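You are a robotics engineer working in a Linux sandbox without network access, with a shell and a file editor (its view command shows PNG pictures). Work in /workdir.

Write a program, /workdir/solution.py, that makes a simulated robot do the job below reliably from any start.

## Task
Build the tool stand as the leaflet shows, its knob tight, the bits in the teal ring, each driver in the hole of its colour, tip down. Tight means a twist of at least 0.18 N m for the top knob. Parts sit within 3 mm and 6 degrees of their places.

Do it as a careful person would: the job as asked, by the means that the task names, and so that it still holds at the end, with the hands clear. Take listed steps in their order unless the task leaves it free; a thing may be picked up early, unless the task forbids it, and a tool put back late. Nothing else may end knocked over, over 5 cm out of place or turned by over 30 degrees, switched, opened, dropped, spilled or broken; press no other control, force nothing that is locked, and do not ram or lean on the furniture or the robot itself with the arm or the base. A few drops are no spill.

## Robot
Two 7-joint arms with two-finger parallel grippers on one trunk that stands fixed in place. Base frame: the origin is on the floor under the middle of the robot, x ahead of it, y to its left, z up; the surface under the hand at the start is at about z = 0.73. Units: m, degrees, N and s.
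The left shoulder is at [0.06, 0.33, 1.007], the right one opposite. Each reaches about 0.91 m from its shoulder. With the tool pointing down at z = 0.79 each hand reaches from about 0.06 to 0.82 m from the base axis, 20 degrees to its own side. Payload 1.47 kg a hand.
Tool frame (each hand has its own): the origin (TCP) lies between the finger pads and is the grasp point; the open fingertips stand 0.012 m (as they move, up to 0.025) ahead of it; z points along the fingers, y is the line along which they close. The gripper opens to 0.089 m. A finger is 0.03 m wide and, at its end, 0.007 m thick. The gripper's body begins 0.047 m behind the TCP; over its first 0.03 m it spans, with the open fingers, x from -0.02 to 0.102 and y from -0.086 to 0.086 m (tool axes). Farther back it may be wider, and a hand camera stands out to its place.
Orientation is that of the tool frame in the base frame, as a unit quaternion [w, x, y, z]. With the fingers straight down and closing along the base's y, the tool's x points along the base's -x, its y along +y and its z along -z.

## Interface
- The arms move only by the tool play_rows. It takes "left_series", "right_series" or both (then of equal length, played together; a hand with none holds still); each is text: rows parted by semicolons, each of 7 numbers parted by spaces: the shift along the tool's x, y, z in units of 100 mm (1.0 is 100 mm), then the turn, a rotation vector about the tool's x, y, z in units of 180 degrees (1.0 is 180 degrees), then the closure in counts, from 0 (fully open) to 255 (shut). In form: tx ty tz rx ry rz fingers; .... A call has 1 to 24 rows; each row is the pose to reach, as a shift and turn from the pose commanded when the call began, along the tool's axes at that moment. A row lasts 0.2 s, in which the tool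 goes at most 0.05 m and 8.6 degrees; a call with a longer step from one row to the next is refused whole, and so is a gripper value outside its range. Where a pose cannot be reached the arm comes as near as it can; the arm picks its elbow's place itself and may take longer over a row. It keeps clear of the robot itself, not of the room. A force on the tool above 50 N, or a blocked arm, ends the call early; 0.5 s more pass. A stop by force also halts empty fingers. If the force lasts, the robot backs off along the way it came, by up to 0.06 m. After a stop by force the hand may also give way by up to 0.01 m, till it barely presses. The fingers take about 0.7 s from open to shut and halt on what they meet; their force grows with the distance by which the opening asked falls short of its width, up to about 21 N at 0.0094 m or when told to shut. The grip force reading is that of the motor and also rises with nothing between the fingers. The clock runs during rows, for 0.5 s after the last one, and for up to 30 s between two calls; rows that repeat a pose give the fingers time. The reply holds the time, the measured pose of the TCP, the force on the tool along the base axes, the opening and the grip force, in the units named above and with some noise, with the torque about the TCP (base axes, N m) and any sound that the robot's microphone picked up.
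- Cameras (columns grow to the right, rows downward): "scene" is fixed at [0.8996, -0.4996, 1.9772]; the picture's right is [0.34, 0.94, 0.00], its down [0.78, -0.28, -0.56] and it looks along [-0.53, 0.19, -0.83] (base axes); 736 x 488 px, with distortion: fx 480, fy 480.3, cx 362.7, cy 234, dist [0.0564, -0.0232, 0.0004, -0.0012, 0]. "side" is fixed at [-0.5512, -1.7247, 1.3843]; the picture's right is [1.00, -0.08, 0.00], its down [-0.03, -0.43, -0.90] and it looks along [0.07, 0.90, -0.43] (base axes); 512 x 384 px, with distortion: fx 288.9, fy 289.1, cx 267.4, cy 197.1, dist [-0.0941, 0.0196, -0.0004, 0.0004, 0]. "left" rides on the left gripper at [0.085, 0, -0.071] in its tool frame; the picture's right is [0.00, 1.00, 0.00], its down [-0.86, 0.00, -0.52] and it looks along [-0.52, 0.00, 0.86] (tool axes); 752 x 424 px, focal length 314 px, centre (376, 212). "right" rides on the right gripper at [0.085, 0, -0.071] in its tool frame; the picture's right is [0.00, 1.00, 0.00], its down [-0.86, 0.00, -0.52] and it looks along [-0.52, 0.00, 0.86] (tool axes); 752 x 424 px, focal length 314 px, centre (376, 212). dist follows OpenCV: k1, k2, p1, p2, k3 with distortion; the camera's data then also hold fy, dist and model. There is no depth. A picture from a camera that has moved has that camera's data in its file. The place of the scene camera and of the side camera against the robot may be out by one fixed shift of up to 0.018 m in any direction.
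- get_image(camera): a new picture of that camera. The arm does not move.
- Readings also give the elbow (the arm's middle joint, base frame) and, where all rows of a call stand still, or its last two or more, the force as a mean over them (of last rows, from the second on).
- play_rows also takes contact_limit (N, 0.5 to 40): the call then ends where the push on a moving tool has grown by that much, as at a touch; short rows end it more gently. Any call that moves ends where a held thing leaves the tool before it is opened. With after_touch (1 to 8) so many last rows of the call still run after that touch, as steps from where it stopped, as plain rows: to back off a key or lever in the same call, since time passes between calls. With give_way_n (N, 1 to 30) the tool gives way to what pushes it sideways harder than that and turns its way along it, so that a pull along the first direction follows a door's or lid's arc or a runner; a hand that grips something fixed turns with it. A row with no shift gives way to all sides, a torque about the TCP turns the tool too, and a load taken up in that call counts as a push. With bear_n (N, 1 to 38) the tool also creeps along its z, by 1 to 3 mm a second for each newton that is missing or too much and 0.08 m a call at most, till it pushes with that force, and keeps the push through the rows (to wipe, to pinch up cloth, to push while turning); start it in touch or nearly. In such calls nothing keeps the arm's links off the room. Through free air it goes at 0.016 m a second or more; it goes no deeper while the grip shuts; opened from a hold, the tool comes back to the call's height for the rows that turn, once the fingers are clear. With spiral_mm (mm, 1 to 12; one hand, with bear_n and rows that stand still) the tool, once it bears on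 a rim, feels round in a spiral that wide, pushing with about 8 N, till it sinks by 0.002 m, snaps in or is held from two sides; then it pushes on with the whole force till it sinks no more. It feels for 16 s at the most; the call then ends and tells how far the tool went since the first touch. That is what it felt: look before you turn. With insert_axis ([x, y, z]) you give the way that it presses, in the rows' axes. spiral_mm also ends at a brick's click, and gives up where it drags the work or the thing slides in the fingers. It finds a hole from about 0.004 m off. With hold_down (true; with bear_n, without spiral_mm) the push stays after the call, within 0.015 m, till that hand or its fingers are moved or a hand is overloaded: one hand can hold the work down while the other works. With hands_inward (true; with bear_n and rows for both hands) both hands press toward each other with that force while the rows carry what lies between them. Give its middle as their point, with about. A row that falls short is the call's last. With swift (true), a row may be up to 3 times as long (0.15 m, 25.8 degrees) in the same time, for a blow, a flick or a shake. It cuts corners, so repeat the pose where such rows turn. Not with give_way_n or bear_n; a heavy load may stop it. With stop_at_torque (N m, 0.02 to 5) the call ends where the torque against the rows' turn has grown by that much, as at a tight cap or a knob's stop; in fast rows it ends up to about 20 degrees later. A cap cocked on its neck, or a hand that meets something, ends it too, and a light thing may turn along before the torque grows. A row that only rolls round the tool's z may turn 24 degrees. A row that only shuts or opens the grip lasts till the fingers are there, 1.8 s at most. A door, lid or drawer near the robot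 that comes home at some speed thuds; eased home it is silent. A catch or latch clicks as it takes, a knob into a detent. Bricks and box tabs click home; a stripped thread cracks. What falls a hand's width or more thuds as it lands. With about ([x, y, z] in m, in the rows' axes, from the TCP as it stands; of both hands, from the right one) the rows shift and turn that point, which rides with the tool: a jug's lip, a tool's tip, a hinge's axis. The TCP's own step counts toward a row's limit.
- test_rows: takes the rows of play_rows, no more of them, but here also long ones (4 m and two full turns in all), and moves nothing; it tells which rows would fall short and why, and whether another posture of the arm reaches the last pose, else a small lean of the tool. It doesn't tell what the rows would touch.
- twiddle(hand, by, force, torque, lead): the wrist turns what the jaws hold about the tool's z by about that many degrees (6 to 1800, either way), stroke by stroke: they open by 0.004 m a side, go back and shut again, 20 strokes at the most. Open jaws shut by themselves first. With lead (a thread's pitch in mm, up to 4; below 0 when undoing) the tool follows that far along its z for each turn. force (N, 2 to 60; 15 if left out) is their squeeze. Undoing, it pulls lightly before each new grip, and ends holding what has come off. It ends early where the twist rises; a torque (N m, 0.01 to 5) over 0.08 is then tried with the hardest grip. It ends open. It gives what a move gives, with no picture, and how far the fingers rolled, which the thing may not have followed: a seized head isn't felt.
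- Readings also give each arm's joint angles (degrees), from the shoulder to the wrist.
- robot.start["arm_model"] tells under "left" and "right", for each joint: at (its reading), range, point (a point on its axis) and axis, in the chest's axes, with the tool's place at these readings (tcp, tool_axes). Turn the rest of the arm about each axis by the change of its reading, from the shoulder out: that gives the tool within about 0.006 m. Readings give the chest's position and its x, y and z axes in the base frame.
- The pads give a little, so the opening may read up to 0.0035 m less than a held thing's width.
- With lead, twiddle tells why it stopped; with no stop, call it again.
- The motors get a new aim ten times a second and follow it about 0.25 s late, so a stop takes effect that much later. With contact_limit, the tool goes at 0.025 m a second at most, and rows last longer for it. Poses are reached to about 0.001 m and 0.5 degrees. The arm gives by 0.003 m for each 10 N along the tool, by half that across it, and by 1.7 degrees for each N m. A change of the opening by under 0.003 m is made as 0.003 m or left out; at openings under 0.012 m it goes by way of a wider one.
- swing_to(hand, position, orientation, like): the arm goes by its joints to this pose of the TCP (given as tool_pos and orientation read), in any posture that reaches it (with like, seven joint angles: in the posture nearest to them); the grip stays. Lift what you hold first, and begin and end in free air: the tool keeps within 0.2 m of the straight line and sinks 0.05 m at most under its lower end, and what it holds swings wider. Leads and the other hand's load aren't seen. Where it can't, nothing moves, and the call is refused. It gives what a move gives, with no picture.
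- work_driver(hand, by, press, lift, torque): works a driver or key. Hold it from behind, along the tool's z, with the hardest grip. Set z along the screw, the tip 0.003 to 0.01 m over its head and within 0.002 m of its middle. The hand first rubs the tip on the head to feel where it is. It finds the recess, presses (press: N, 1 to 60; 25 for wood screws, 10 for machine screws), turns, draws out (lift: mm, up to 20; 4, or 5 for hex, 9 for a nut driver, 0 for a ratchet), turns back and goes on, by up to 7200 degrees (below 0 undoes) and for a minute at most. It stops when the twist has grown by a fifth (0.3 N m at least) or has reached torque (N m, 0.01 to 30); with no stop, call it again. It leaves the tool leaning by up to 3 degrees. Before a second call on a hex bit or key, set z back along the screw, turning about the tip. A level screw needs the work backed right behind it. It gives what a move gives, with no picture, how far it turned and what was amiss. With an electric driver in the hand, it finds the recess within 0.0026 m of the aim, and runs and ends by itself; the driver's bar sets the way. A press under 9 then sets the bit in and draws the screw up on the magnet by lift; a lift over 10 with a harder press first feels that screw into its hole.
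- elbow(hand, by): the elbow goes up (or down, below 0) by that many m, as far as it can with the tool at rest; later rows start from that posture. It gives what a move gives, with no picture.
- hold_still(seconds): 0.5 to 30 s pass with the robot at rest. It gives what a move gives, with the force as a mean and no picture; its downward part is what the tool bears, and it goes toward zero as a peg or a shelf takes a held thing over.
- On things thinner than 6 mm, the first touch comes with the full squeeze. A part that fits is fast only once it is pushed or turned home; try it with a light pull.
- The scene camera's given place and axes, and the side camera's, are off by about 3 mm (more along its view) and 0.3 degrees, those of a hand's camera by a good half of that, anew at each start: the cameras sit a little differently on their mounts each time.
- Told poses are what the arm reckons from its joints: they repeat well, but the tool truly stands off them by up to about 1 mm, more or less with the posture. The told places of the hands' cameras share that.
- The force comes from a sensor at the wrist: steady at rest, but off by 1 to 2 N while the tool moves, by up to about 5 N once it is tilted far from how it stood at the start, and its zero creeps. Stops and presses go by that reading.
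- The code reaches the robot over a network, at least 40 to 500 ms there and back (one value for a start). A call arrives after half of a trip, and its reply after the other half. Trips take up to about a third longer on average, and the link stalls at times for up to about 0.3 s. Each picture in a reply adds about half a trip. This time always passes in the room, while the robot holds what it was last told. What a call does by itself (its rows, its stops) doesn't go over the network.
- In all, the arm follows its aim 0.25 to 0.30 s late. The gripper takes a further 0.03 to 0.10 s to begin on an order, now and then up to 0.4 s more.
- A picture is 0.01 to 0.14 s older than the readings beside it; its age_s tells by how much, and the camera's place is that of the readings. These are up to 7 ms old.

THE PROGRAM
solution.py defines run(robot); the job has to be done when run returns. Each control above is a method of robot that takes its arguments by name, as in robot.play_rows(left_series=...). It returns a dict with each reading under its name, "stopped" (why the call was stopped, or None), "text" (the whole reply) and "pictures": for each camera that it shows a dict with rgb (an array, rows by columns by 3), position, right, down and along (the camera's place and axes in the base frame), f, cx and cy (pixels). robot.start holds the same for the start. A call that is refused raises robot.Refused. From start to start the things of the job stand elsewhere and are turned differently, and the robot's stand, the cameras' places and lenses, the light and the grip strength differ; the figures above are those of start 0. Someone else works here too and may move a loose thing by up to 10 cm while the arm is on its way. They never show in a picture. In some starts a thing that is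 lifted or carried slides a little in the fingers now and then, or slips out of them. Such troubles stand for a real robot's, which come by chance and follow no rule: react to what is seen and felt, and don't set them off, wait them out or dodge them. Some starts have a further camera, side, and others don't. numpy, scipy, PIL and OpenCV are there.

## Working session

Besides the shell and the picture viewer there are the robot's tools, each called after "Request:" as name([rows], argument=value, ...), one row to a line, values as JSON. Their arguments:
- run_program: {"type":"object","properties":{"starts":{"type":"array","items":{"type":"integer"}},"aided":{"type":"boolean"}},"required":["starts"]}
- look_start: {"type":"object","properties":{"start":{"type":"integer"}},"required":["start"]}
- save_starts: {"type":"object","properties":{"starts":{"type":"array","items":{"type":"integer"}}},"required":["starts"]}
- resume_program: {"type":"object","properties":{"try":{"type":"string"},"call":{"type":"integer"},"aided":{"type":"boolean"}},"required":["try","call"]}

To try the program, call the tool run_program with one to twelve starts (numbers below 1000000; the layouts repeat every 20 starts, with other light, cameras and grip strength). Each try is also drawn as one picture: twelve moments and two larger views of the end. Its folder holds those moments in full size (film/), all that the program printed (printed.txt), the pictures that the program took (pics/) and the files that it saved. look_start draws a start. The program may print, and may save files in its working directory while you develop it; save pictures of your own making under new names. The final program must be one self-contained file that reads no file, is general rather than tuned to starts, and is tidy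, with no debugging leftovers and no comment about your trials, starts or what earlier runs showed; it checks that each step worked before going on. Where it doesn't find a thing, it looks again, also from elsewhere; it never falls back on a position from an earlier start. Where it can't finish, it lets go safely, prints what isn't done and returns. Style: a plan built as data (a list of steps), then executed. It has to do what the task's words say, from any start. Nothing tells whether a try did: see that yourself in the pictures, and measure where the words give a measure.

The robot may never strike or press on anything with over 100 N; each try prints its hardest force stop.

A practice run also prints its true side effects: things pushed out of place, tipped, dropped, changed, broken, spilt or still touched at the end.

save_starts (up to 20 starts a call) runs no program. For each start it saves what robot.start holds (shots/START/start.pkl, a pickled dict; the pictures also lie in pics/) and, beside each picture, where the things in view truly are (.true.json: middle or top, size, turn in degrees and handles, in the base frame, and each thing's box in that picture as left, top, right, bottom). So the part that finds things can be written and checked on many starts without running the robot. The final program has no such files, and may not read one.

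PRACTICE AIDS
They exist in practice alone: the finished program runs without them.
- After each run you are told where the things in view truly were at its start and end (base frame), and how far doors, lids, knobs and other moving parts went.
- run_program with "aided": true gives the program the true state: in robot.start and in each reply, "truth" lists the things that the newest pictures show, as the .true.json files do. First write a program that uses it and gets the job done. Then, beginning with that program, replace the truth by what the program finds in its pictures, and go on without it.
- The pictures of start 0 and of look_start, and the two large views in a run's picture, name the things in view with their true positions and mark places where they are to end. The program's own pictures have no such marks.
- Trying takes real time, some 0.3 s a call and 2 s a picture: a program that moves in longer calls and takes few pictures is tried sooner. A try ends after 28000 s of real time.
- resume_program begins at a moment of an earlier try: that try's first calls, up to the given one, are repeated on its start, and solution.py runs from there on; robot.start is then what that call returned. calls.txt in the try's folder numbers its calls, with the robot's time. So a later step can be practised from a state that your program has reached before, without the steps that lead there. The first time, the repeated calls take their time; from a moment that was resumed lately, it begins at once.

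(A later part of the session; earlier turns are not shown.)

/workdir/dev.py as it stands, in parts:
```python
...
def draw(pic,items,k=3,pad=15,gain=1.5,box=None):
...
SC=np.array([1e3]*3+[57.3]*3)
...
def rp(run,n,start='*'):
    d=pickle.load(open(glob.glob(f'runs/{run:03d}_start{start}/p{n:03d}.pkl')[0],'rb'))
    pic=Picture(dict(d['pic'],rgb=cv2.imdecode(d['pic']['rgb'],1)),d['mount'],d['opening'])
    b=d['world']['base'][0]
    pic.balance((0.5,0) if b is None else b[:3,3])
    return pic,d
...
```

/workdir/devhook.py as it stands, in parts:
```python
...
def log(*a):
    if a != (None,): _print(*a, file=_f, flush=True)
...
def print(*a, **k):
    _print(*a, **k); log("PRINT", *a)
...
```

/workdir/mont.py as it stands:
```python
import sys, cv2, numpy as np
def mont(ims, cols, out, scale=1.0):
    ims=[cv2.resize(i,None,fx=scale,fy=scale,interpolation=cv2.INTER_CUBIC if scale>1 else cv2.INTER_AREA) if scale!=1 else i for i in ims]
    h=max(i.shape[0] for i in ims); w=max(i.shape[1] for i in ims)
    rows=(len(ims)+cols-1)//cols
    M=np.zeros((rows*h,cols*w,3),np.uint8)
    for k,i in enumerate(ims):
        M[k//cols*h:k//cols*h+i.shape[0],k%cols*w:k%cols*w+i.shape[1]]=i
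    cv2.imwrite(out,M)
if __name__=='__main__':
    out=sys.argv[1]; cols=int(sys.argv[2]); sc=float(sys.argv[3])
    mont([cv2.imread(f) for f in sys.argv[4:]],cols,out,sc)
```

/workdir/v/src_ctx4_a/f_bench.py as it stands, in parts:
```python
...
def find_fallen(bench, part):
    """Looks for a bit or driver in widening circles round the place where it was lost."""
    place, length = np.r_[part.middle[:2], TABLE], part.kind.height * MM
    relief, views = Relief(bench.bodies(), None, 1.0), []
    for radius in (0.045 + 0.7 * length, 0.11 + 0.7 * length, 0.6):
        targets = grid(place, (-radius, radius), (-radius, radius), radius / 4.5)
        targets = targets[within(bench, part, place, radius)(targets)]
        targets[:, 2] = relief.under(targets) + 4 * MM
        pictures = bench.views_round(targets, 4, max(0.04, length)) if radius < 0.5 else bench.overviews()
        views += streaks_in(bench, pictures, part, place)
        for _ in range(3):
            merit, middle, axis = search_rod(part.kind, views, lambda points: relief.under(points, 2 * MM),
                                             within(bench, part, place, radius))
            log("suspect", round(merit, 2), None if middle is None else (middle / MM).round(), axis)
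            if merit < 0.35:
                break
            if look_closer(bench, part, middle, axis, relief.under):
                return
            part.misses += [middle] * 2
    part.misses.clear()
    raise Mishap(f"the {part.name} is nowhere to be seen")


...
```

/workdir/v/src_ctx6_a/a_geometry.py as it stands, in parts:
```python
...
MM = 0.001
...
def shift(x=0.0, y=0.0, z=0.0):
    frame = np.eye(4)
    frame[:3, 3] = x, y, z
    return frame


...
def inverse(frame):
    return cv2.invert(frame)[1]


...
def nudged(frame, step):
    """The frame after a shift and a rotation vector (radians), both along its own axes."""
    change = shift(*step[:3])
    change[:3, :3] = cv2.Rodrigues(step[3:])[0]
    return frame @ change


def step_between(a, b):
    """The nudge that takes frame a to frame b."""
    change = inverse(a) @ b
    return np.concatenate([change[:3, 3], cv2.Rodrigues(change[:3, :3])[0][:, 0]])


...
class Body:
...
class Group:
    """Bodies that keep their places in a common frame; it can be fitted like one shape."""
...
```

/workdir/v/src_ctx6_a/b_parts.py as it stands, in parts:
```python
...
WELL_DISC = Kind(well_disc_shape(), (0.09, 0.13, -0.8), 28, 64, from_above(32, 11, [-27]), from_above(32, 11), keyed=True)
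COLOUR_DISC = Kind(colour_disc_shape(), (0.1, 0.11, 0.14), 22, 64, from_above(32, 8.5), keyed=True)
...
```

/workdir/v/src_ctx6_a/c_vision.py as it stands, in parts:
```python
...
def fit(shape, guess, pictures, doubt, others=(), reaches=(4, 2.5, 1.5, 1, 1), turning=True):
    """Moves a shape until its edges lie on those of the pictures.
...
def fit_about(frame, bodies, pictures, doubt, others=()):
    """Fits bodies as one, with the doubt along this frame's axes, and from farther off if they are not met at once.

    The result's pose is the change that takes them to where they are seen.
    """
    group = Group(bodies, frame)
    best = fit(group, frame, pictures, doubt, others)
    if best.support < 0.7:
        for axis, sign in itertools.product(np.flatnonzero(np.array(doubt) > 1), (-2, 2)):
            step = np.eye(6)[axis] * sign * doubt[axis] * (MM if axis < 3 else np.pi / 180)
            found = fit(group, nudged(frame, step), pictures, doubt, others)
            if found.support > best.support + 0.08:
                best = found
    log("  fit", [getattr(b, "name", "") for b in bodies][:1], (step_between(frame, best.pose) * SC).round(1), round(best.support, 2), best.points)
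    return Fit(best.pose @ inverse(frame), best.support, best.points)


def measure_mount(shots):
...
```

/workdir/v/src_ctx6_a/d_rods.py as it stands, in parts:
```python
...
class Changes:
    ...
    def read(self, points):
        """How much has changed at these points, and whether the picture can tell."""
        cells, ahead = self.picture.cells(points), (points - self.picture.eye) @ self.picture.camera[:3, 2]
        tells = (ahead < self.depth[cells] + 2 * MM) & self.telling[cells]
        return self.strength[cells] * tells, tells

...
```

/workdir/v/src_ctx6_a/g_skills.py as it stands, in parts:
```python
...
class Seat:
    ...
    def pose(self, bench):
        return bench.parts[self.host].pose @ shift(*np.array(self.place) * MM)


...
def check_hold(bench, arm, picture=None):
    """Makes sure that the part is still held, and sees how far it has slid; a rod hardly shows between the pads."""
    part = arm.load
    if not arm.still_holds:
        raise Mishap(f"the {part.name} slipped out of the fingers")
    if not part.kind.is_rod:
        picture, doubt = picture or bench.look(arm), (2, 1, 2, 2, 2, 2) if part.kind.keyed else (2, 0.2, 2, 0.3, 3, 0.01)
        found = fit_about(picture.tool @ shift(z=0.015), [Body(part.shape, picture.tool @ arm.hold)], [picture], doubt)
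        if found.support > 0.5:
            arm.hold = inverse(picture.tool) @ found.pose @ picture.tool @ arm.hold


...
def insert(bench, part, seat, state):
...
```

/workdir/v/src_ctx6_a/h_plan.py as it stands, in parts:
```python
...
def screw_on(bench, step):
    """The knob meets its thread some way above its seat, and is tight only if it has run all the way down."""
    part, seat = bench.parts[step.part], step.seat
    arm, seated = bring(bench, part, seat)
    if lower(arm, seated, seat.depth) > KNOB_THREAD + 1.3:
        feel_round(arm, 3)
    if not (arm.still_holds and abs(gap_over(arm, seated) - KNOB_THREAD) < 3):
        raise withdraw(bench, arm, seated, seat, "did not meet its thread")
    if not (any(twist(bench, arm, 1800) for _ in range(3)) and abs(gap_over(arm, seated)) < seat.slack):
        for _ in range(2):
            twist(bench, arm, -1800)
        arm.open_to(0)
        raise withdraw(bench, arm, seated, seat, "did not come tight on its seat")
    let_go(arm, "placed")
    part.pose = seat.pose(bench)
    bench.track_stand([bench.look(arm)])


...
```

```bash
cd /workdir && sed -n 36,60p runs/022_start10/log.txt | cut -c1-210; sed -n 106,126p runs/022_start10/log.txt | cut -c1-210; grep TRUE-held runs/022_start10/log.txt | cut -c1-100 | tail -16
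```

```text
   #24 pic left 
  fit ['well disc'] [-0.9  0.3  0.2 -0.   0.   0.1] 0.74 322
   #25 t54 play13 l [0.2942, 0.3665, 0.7705] o0.0501 F[0.3, -0.2, -0.3] J[-9, 2, 3, 152, -4, 53, -4] 
   #26 t56 play2 l [0.2943, 0.3661, 0.7706] o0.0315 F[-0.5, 0.2, 0.3] J[-9, 1, 3, 153, -5, 52, -4] 
gripped 0.0315 [-0.5  0.2  0.3]
back out [0. 0. 4.]
   #27 t57 play3 l [0.294, 0.3664, 0.7907] o0.0315 F[-0.5, -0.2, -1.3] J[-9, -3, 3, 152, -4, 57, -5] 
   #28 pic left TRUE-held(tool) [ 1.7 -0.1 -0.6] tilt 0 mine 0 dyaw -0
  fit [''] [-0.1 -0.1  0.1 -0.4 -0.4 -0. ] 0.74 244
   #30 t63 play24 l [0.4297, 0.1106, 0.9101] o0.0315 F[-0.4, -0.3, -1.7] J[22, -15, 12, 150, -29, 25, -119] 
   #31 t64 play1 l [0.4279, 0.111, 0.9103] o0.0315 F[-0.1, -0.4, -1.8] J[23, -15, 12, 150, -29, 26, -120] 
   #32 pic left TRUE-held(tool) [-2.3 -0.6  4.1] tilt 3 mine 1 dyaw -1
  fit [''] [-2.5  0.   4.2 -0.1  1.6 -0.5] 0.49 251
   #33 t67 play24 l [0.4275, 0.1106, 0.8788] o0.0315 F[-0.5, -0.1, -1.7] J[19, -10, 14, 151, -36, 20, -113] stopped in row 13 (left hand): CONTACT
lower True [-0.51  0.06 90.29] [-0.5 -0.1 -1.7] [0.05 0.09 0.02]
   #34 t69 play24 l [0.4271, 0.1108, 0.8751] o0.0315 F[-0.6, 0.8, -0.9] J[19, -10, 14, 151, -38, 20, -111] stopped in row 4 (left hand): CONTACT
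lower on [-0.91  0.26 86.59] [-0.6  0.8 -0.9] [ 0.06 -0.01 -0.02]
   #35 t70 play24 l [0.4271, 0.1108, 0.8749] o0.0315 F[-0.7, 0.6, -0.7] J[19, -10, 14, 151, -38, 20, -111] stopped in row 3 (left hand): CONTACT
lower on [-0.91  0.26 86.39] [-0.7  0.6 -0.7] [ 0.06 -0.06 -0.02]
   #36 t80 play2 l [0.4243, 0.1116, 0.8109] o0.0315 F[-0.3, 0.3, 0.9] J[11, 2, 17, 149, -79, 13, -75]  the left tool went since the first touch: [-0.0028, 0.0011, -0.0638]
spiral [-0.3  0.3  0.9] [ 0.05 -0.01 -0.04]
   #37 t83 play15 l [0.4243, 0.1108, 0.7907] o0.0315 F[-0.3, -0.4, 0.3] J[12, 7, 17, 147, -89, 15, -65] stopped in row 13 (left hand): CONTACT
lower on [-3.71  0.26  2.19] [-0.3 -0.4  0.3] [-0.01  0.04  0.03]
   #38 t84 play10 l [0.4241, 0.1111, 0.7907] o0.0315 F[-0.2, -0.5, 0.8] J[12, 7, 17, 147, -88, 14, -66] stopped in row 4 (left hand): CONTACT
lower on [-3.91  0.56  2.19] [-0.2 -0.5  0.8] [0.   0.02 0.  ]
  fit ['colour disc'] [ 0.4  0.5 -0.4 -0.   0.   0.1] 0.77 453
   #70 t139 play13 l [0.4788, 0.2729, 0.7632] o0.0495 F[0.5, 0.1, 0.0] J[11, 14, -3, 139, 2, 27, -171] 
   #71 t140 play2 l [0.4788, 0.2729, 0.7634] o0.0321 F[-0.1, -0.1, 0.1] J[11, 14, -3, 139, 2, 27, -171] 
gripped 0.0321 [-0.1 -0.1  0.1]
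back out [0. 0. 4.]
   #72 t142 play3 l [0.478, 0.2729, 0.7831] o0.0321 F[0.2, 0.3, -0.8] J[11, 10, -3, 139, 1, 30, -170] 
   #73 pic left TRUE-held(tool) [-0.8  0.  -1.1] tilt 0 mine 0 dyaw 0
  fit [''] [-0.  -0.  -0.3 -0.1  0.3  0.1] 0.71 402
   #75 t146 play15 l [0.4398, 0.1108, 0.9038] o0.0321 F[0.3, -0.3, -1.2] J[23, -1, 7, 129, 0, 52, -58] 
   #76 pic left TRUE-held(tool) [ 1.5 -1.5  5. ] tilt 0 mine 0 dyaw 2
  fit [''] [ 0.1  0.   5.8 -0.   0.  -1.7] 0.72 404
   #77 t152 play24 l [0.4391, 0.1114, 0.8453] o0.0321 F[0.0, 0.0, -0.7] J[23, 4, 7, 134, -2, 42, -59] 
   #78 t153 play7 l [0.4391, 0.1113, 0.8451] o0.0321 F[0.6, 0.1, 0.5] J[23, 5, 7, 133, -1, 42, -60] stopped in row 4 (left hand): CONTACT
lower True [ 0.14  0.18 -0.81] [0.6 0.1 0.5] [0.01 0.01 0.  ]
   #79 t154 play2 l [0.4384, 0.1109, 0.8452] o0.0399 F[0.0, -0.4, 0.1] J[23, 5, 8, 133, -1, 42, -60] 
   #80 t156 play5 l [0.4381, 0.1108, 0.8902] o0.0399 F[0.2, -0.1, -0.1] J[22, 0, 8, 131, 0, 50, -60] 
   #81 pic left 
  fit ['base'] [-0.1 -0.  -0.9  0.   0.  -0.3] 0.72 505
  fit ['colour disc'] [-0.   0.  -0.1 -0.   0.   0. ] 0.73 410
== read the colours of the holes
   state s080
   #95 pic left TRUE-held(tool) [-0.5 -1.6 -0.4] tilt 0 mine 0 dyaw 0
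   #98 pic left TRUE-held(tool) [ 0.4 -1.5 -0.7] tilt 0 mine 0 dyaw -1
   #164 pic left TRUE-held(tool) [ 0.3 -0.6 -0.5] tilt 1 mine 0 dyaw -100
   #177 pic left TRUE-held(tool) [-0.9 -0.2 -1. ] tilt 0 mine 0 dyaw -100
   #192 pic left TRUE-held(tool) [ 1.7 -0.5 -1. ] tilt 1 mine 0 dyaw -91
   #206 pic left TRUE-held(tool) [ 1.4 -0.8 -0.5] tilt 0 mine 0 dyaw 30
   #221 pic right TRUE-held(tool) [1.9 0.6 0.4] tilt 0 mine 0 dyaw 79
   #234 pic right TRUE-held(tool) [1.5 1.3 0.3] tilt 0 mine 0 dyaw 30
   #279 pic left TRUE-held(tool) [-1.  -0.7 -1. ] tilt 0 mine 0 dyaw -40
   #295 pic left TRUE-held(tool) [ 0.5 -1.1 -0.9] tilt 1 mine 0 dyaw -40
   #310 pic right TRUE-held(tool) [2.  0.4 0.2] tilt 1 mine 0 dyaw 41
   #325 pic left TRUE-held(tool) [-1.2 -0.1 -1.6] tilt 1 mine 0 dyaw -40
   #339 pic left TRUE-held(tool) [ 2.2 -0.1 -1.1] tilt 1 mine 0 dyaw 10
   #353 pic left TRUE-held(tool) [-0.4 -0.6 -1.1] tilt 2 mine 0 dyaw -19
   #368 pic right TRUE-held(tool) [ 0.6 -0.6 -0.5] tilt 1 mine 0 dyaw 29
   #382 pic right TRUE-held(tool) [ 1.6  0.6 -0.5] tilt 1 mine 0 dyaw 30
```

```bash
cd /workdir && cat > v/t_hold.py <<'E'
import sys; sys.path.insert(0,'/workdir')
exec(open('dev.py').read())
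ims=[]
for n,kind in ((32,WELL_DISC),(76,COLOUR_DISC),(28,WELL_DISC)):
    pic,d=rp(22,n); hold=d['hold']
    for doubt in ((2,1,2,2,2,2),(3,1,3,2,3,2)):
        h=hold
        for it in range(2):
            f=fit_about(pic.tool@shift(z=0.015),[Body(kind.shape,pic.tool@h)],[pic],doubt)
            h=inverse(pic.tool)@f.pose@pic.tool@h
        print(n,doubt,step_between(hold,h)*SC)
    ims.append(draw(pic,[(kind.shape,pic.tool@h)],k=2))
cv2.imwrite('v/o.png',ims[0])
E
python3 v/t_hold.py
```

```text
  fit [''] [-2.5  0.   4.2 -0.1  1.6 -0.5] 0.49 251
  fit [''] [-0.8  0.1  0.3  0.2  1.6  0.5] 0.73 252
32 (2, 1, 2, 2, 2, 2) [ 3.38 -0.02 -2.88 -0.13  3.16  0.01]
  fit [''] [-2.1  0.1  3.4  0.1  3.8 -0.2] 0.5 250
  fit [''] [-1.  -0.   1.2 -0.  -0.6  0.1] 0.73 252
32 (3, 1, 3, 2, 3, 2) [ 3.38 -0.02 -2.89 -0.12  3.17  0.  ]
  fit [''] [ 0.1  0.   5.8 -0.   0.  -1.7] 0.72 404
  fit [''] [ 0.  0.  0.  0. -0.  0.] 0.73 404
76 (2, 1, 2, 2, 2, 2) [-0.   -0.08 -5.81  0.01 -0.01  1.67]
  fit [''] [ 0.1  0.   5.8  0.  -0.  -1.7] 0.73 404
  fit [''] [-0. -0.  0. -0.  0.  0.] 0.72 404
76 (3, 1, 3, 2, 3, 2) [-0.   -0.08 -5.81 -0.   -0.01  1.67]
  fit [''] [-0.1 -0.1  0.1 -0.4 -0.4 -0. ] 0.74 244
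  fit [''] [-0.  0.  0. -0. -0. -0.] 0.73 244
28 (2, 1, 2, 2, 2, 2) [ 0.34  0.11 -0.01  0.3  -0.45  0.22]
  fit [''] [-0.1 -0.1  0.1 -0.4 -0.5 -0. ] 0.73 244
  fit [''] [ 0.  0.  0.  0. -0. -0.] 0.73 244
28 (3, 1, 3, 2, 3, 2) [ 0.33  0.1  -0.01  0.3  -0.47  0.21]
```

View /workdir/v/o.png

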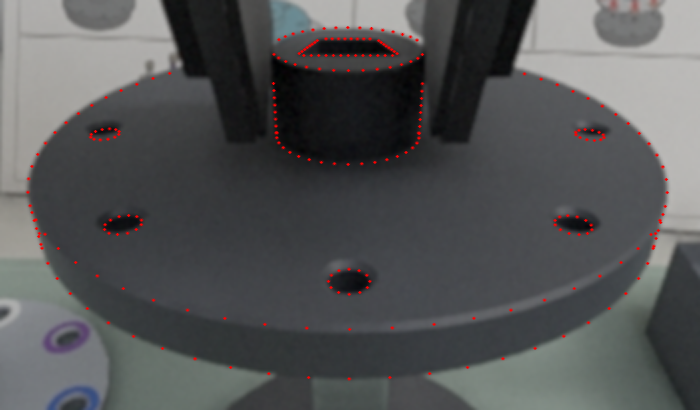

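```bash
cd /workdir && python3 - <<'E'
import re
p='src/c_vision.py'; s=open(p).read()
old=s[s.index("    group = Group(bodies, frame)\n"):s.index('    log("  fit"')]
new='''    group = Group(bodies, frame)

    def better(best, start):
        found = fit(group, start, pictures, doubt, others)
        return found if found.support > best.support + 0.08 else best

    best = fit(group, frame, pictures, doubt, others)
    if best.support < 0.7:
        for axis, sign in itertools.product(np.flatnonzero(np.array(doubt) > 1), (-2, 2)):
            best = better(best, nudged(frame, np.eye(6)[axis] * sign * doubt[axis] * (MM if axis < 3 else np.pi / 180)))
        best = better(best, best.pose)
'''
s=s.replace(old,new); open(p,'w').write(s)
p='src/g_skills.py'; s=open(p).read()
s=s.replace("(2, 1, 2, 2, 2, 2) if part.kind.keyed else (2, 0.2, 2, 0.3, 3, 0.01)","(3, 1, 3, 2, 3, 2) if part.kind.keyed else (3, 0.2, 3, 0.3, 3, 0.01)")
open(p,'w').write(s)
p='src/h_plan.py'; s=open(p).read()
s=s.replace("for _ in range(3)) and abs","for _ in range(6)) and abs").replace("        for _ in range(2):\n            twist","        for _ in range(3):\n            twist")
open(p,'w').write(s)
E
python3 build.py
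```

```text
(no output)
```

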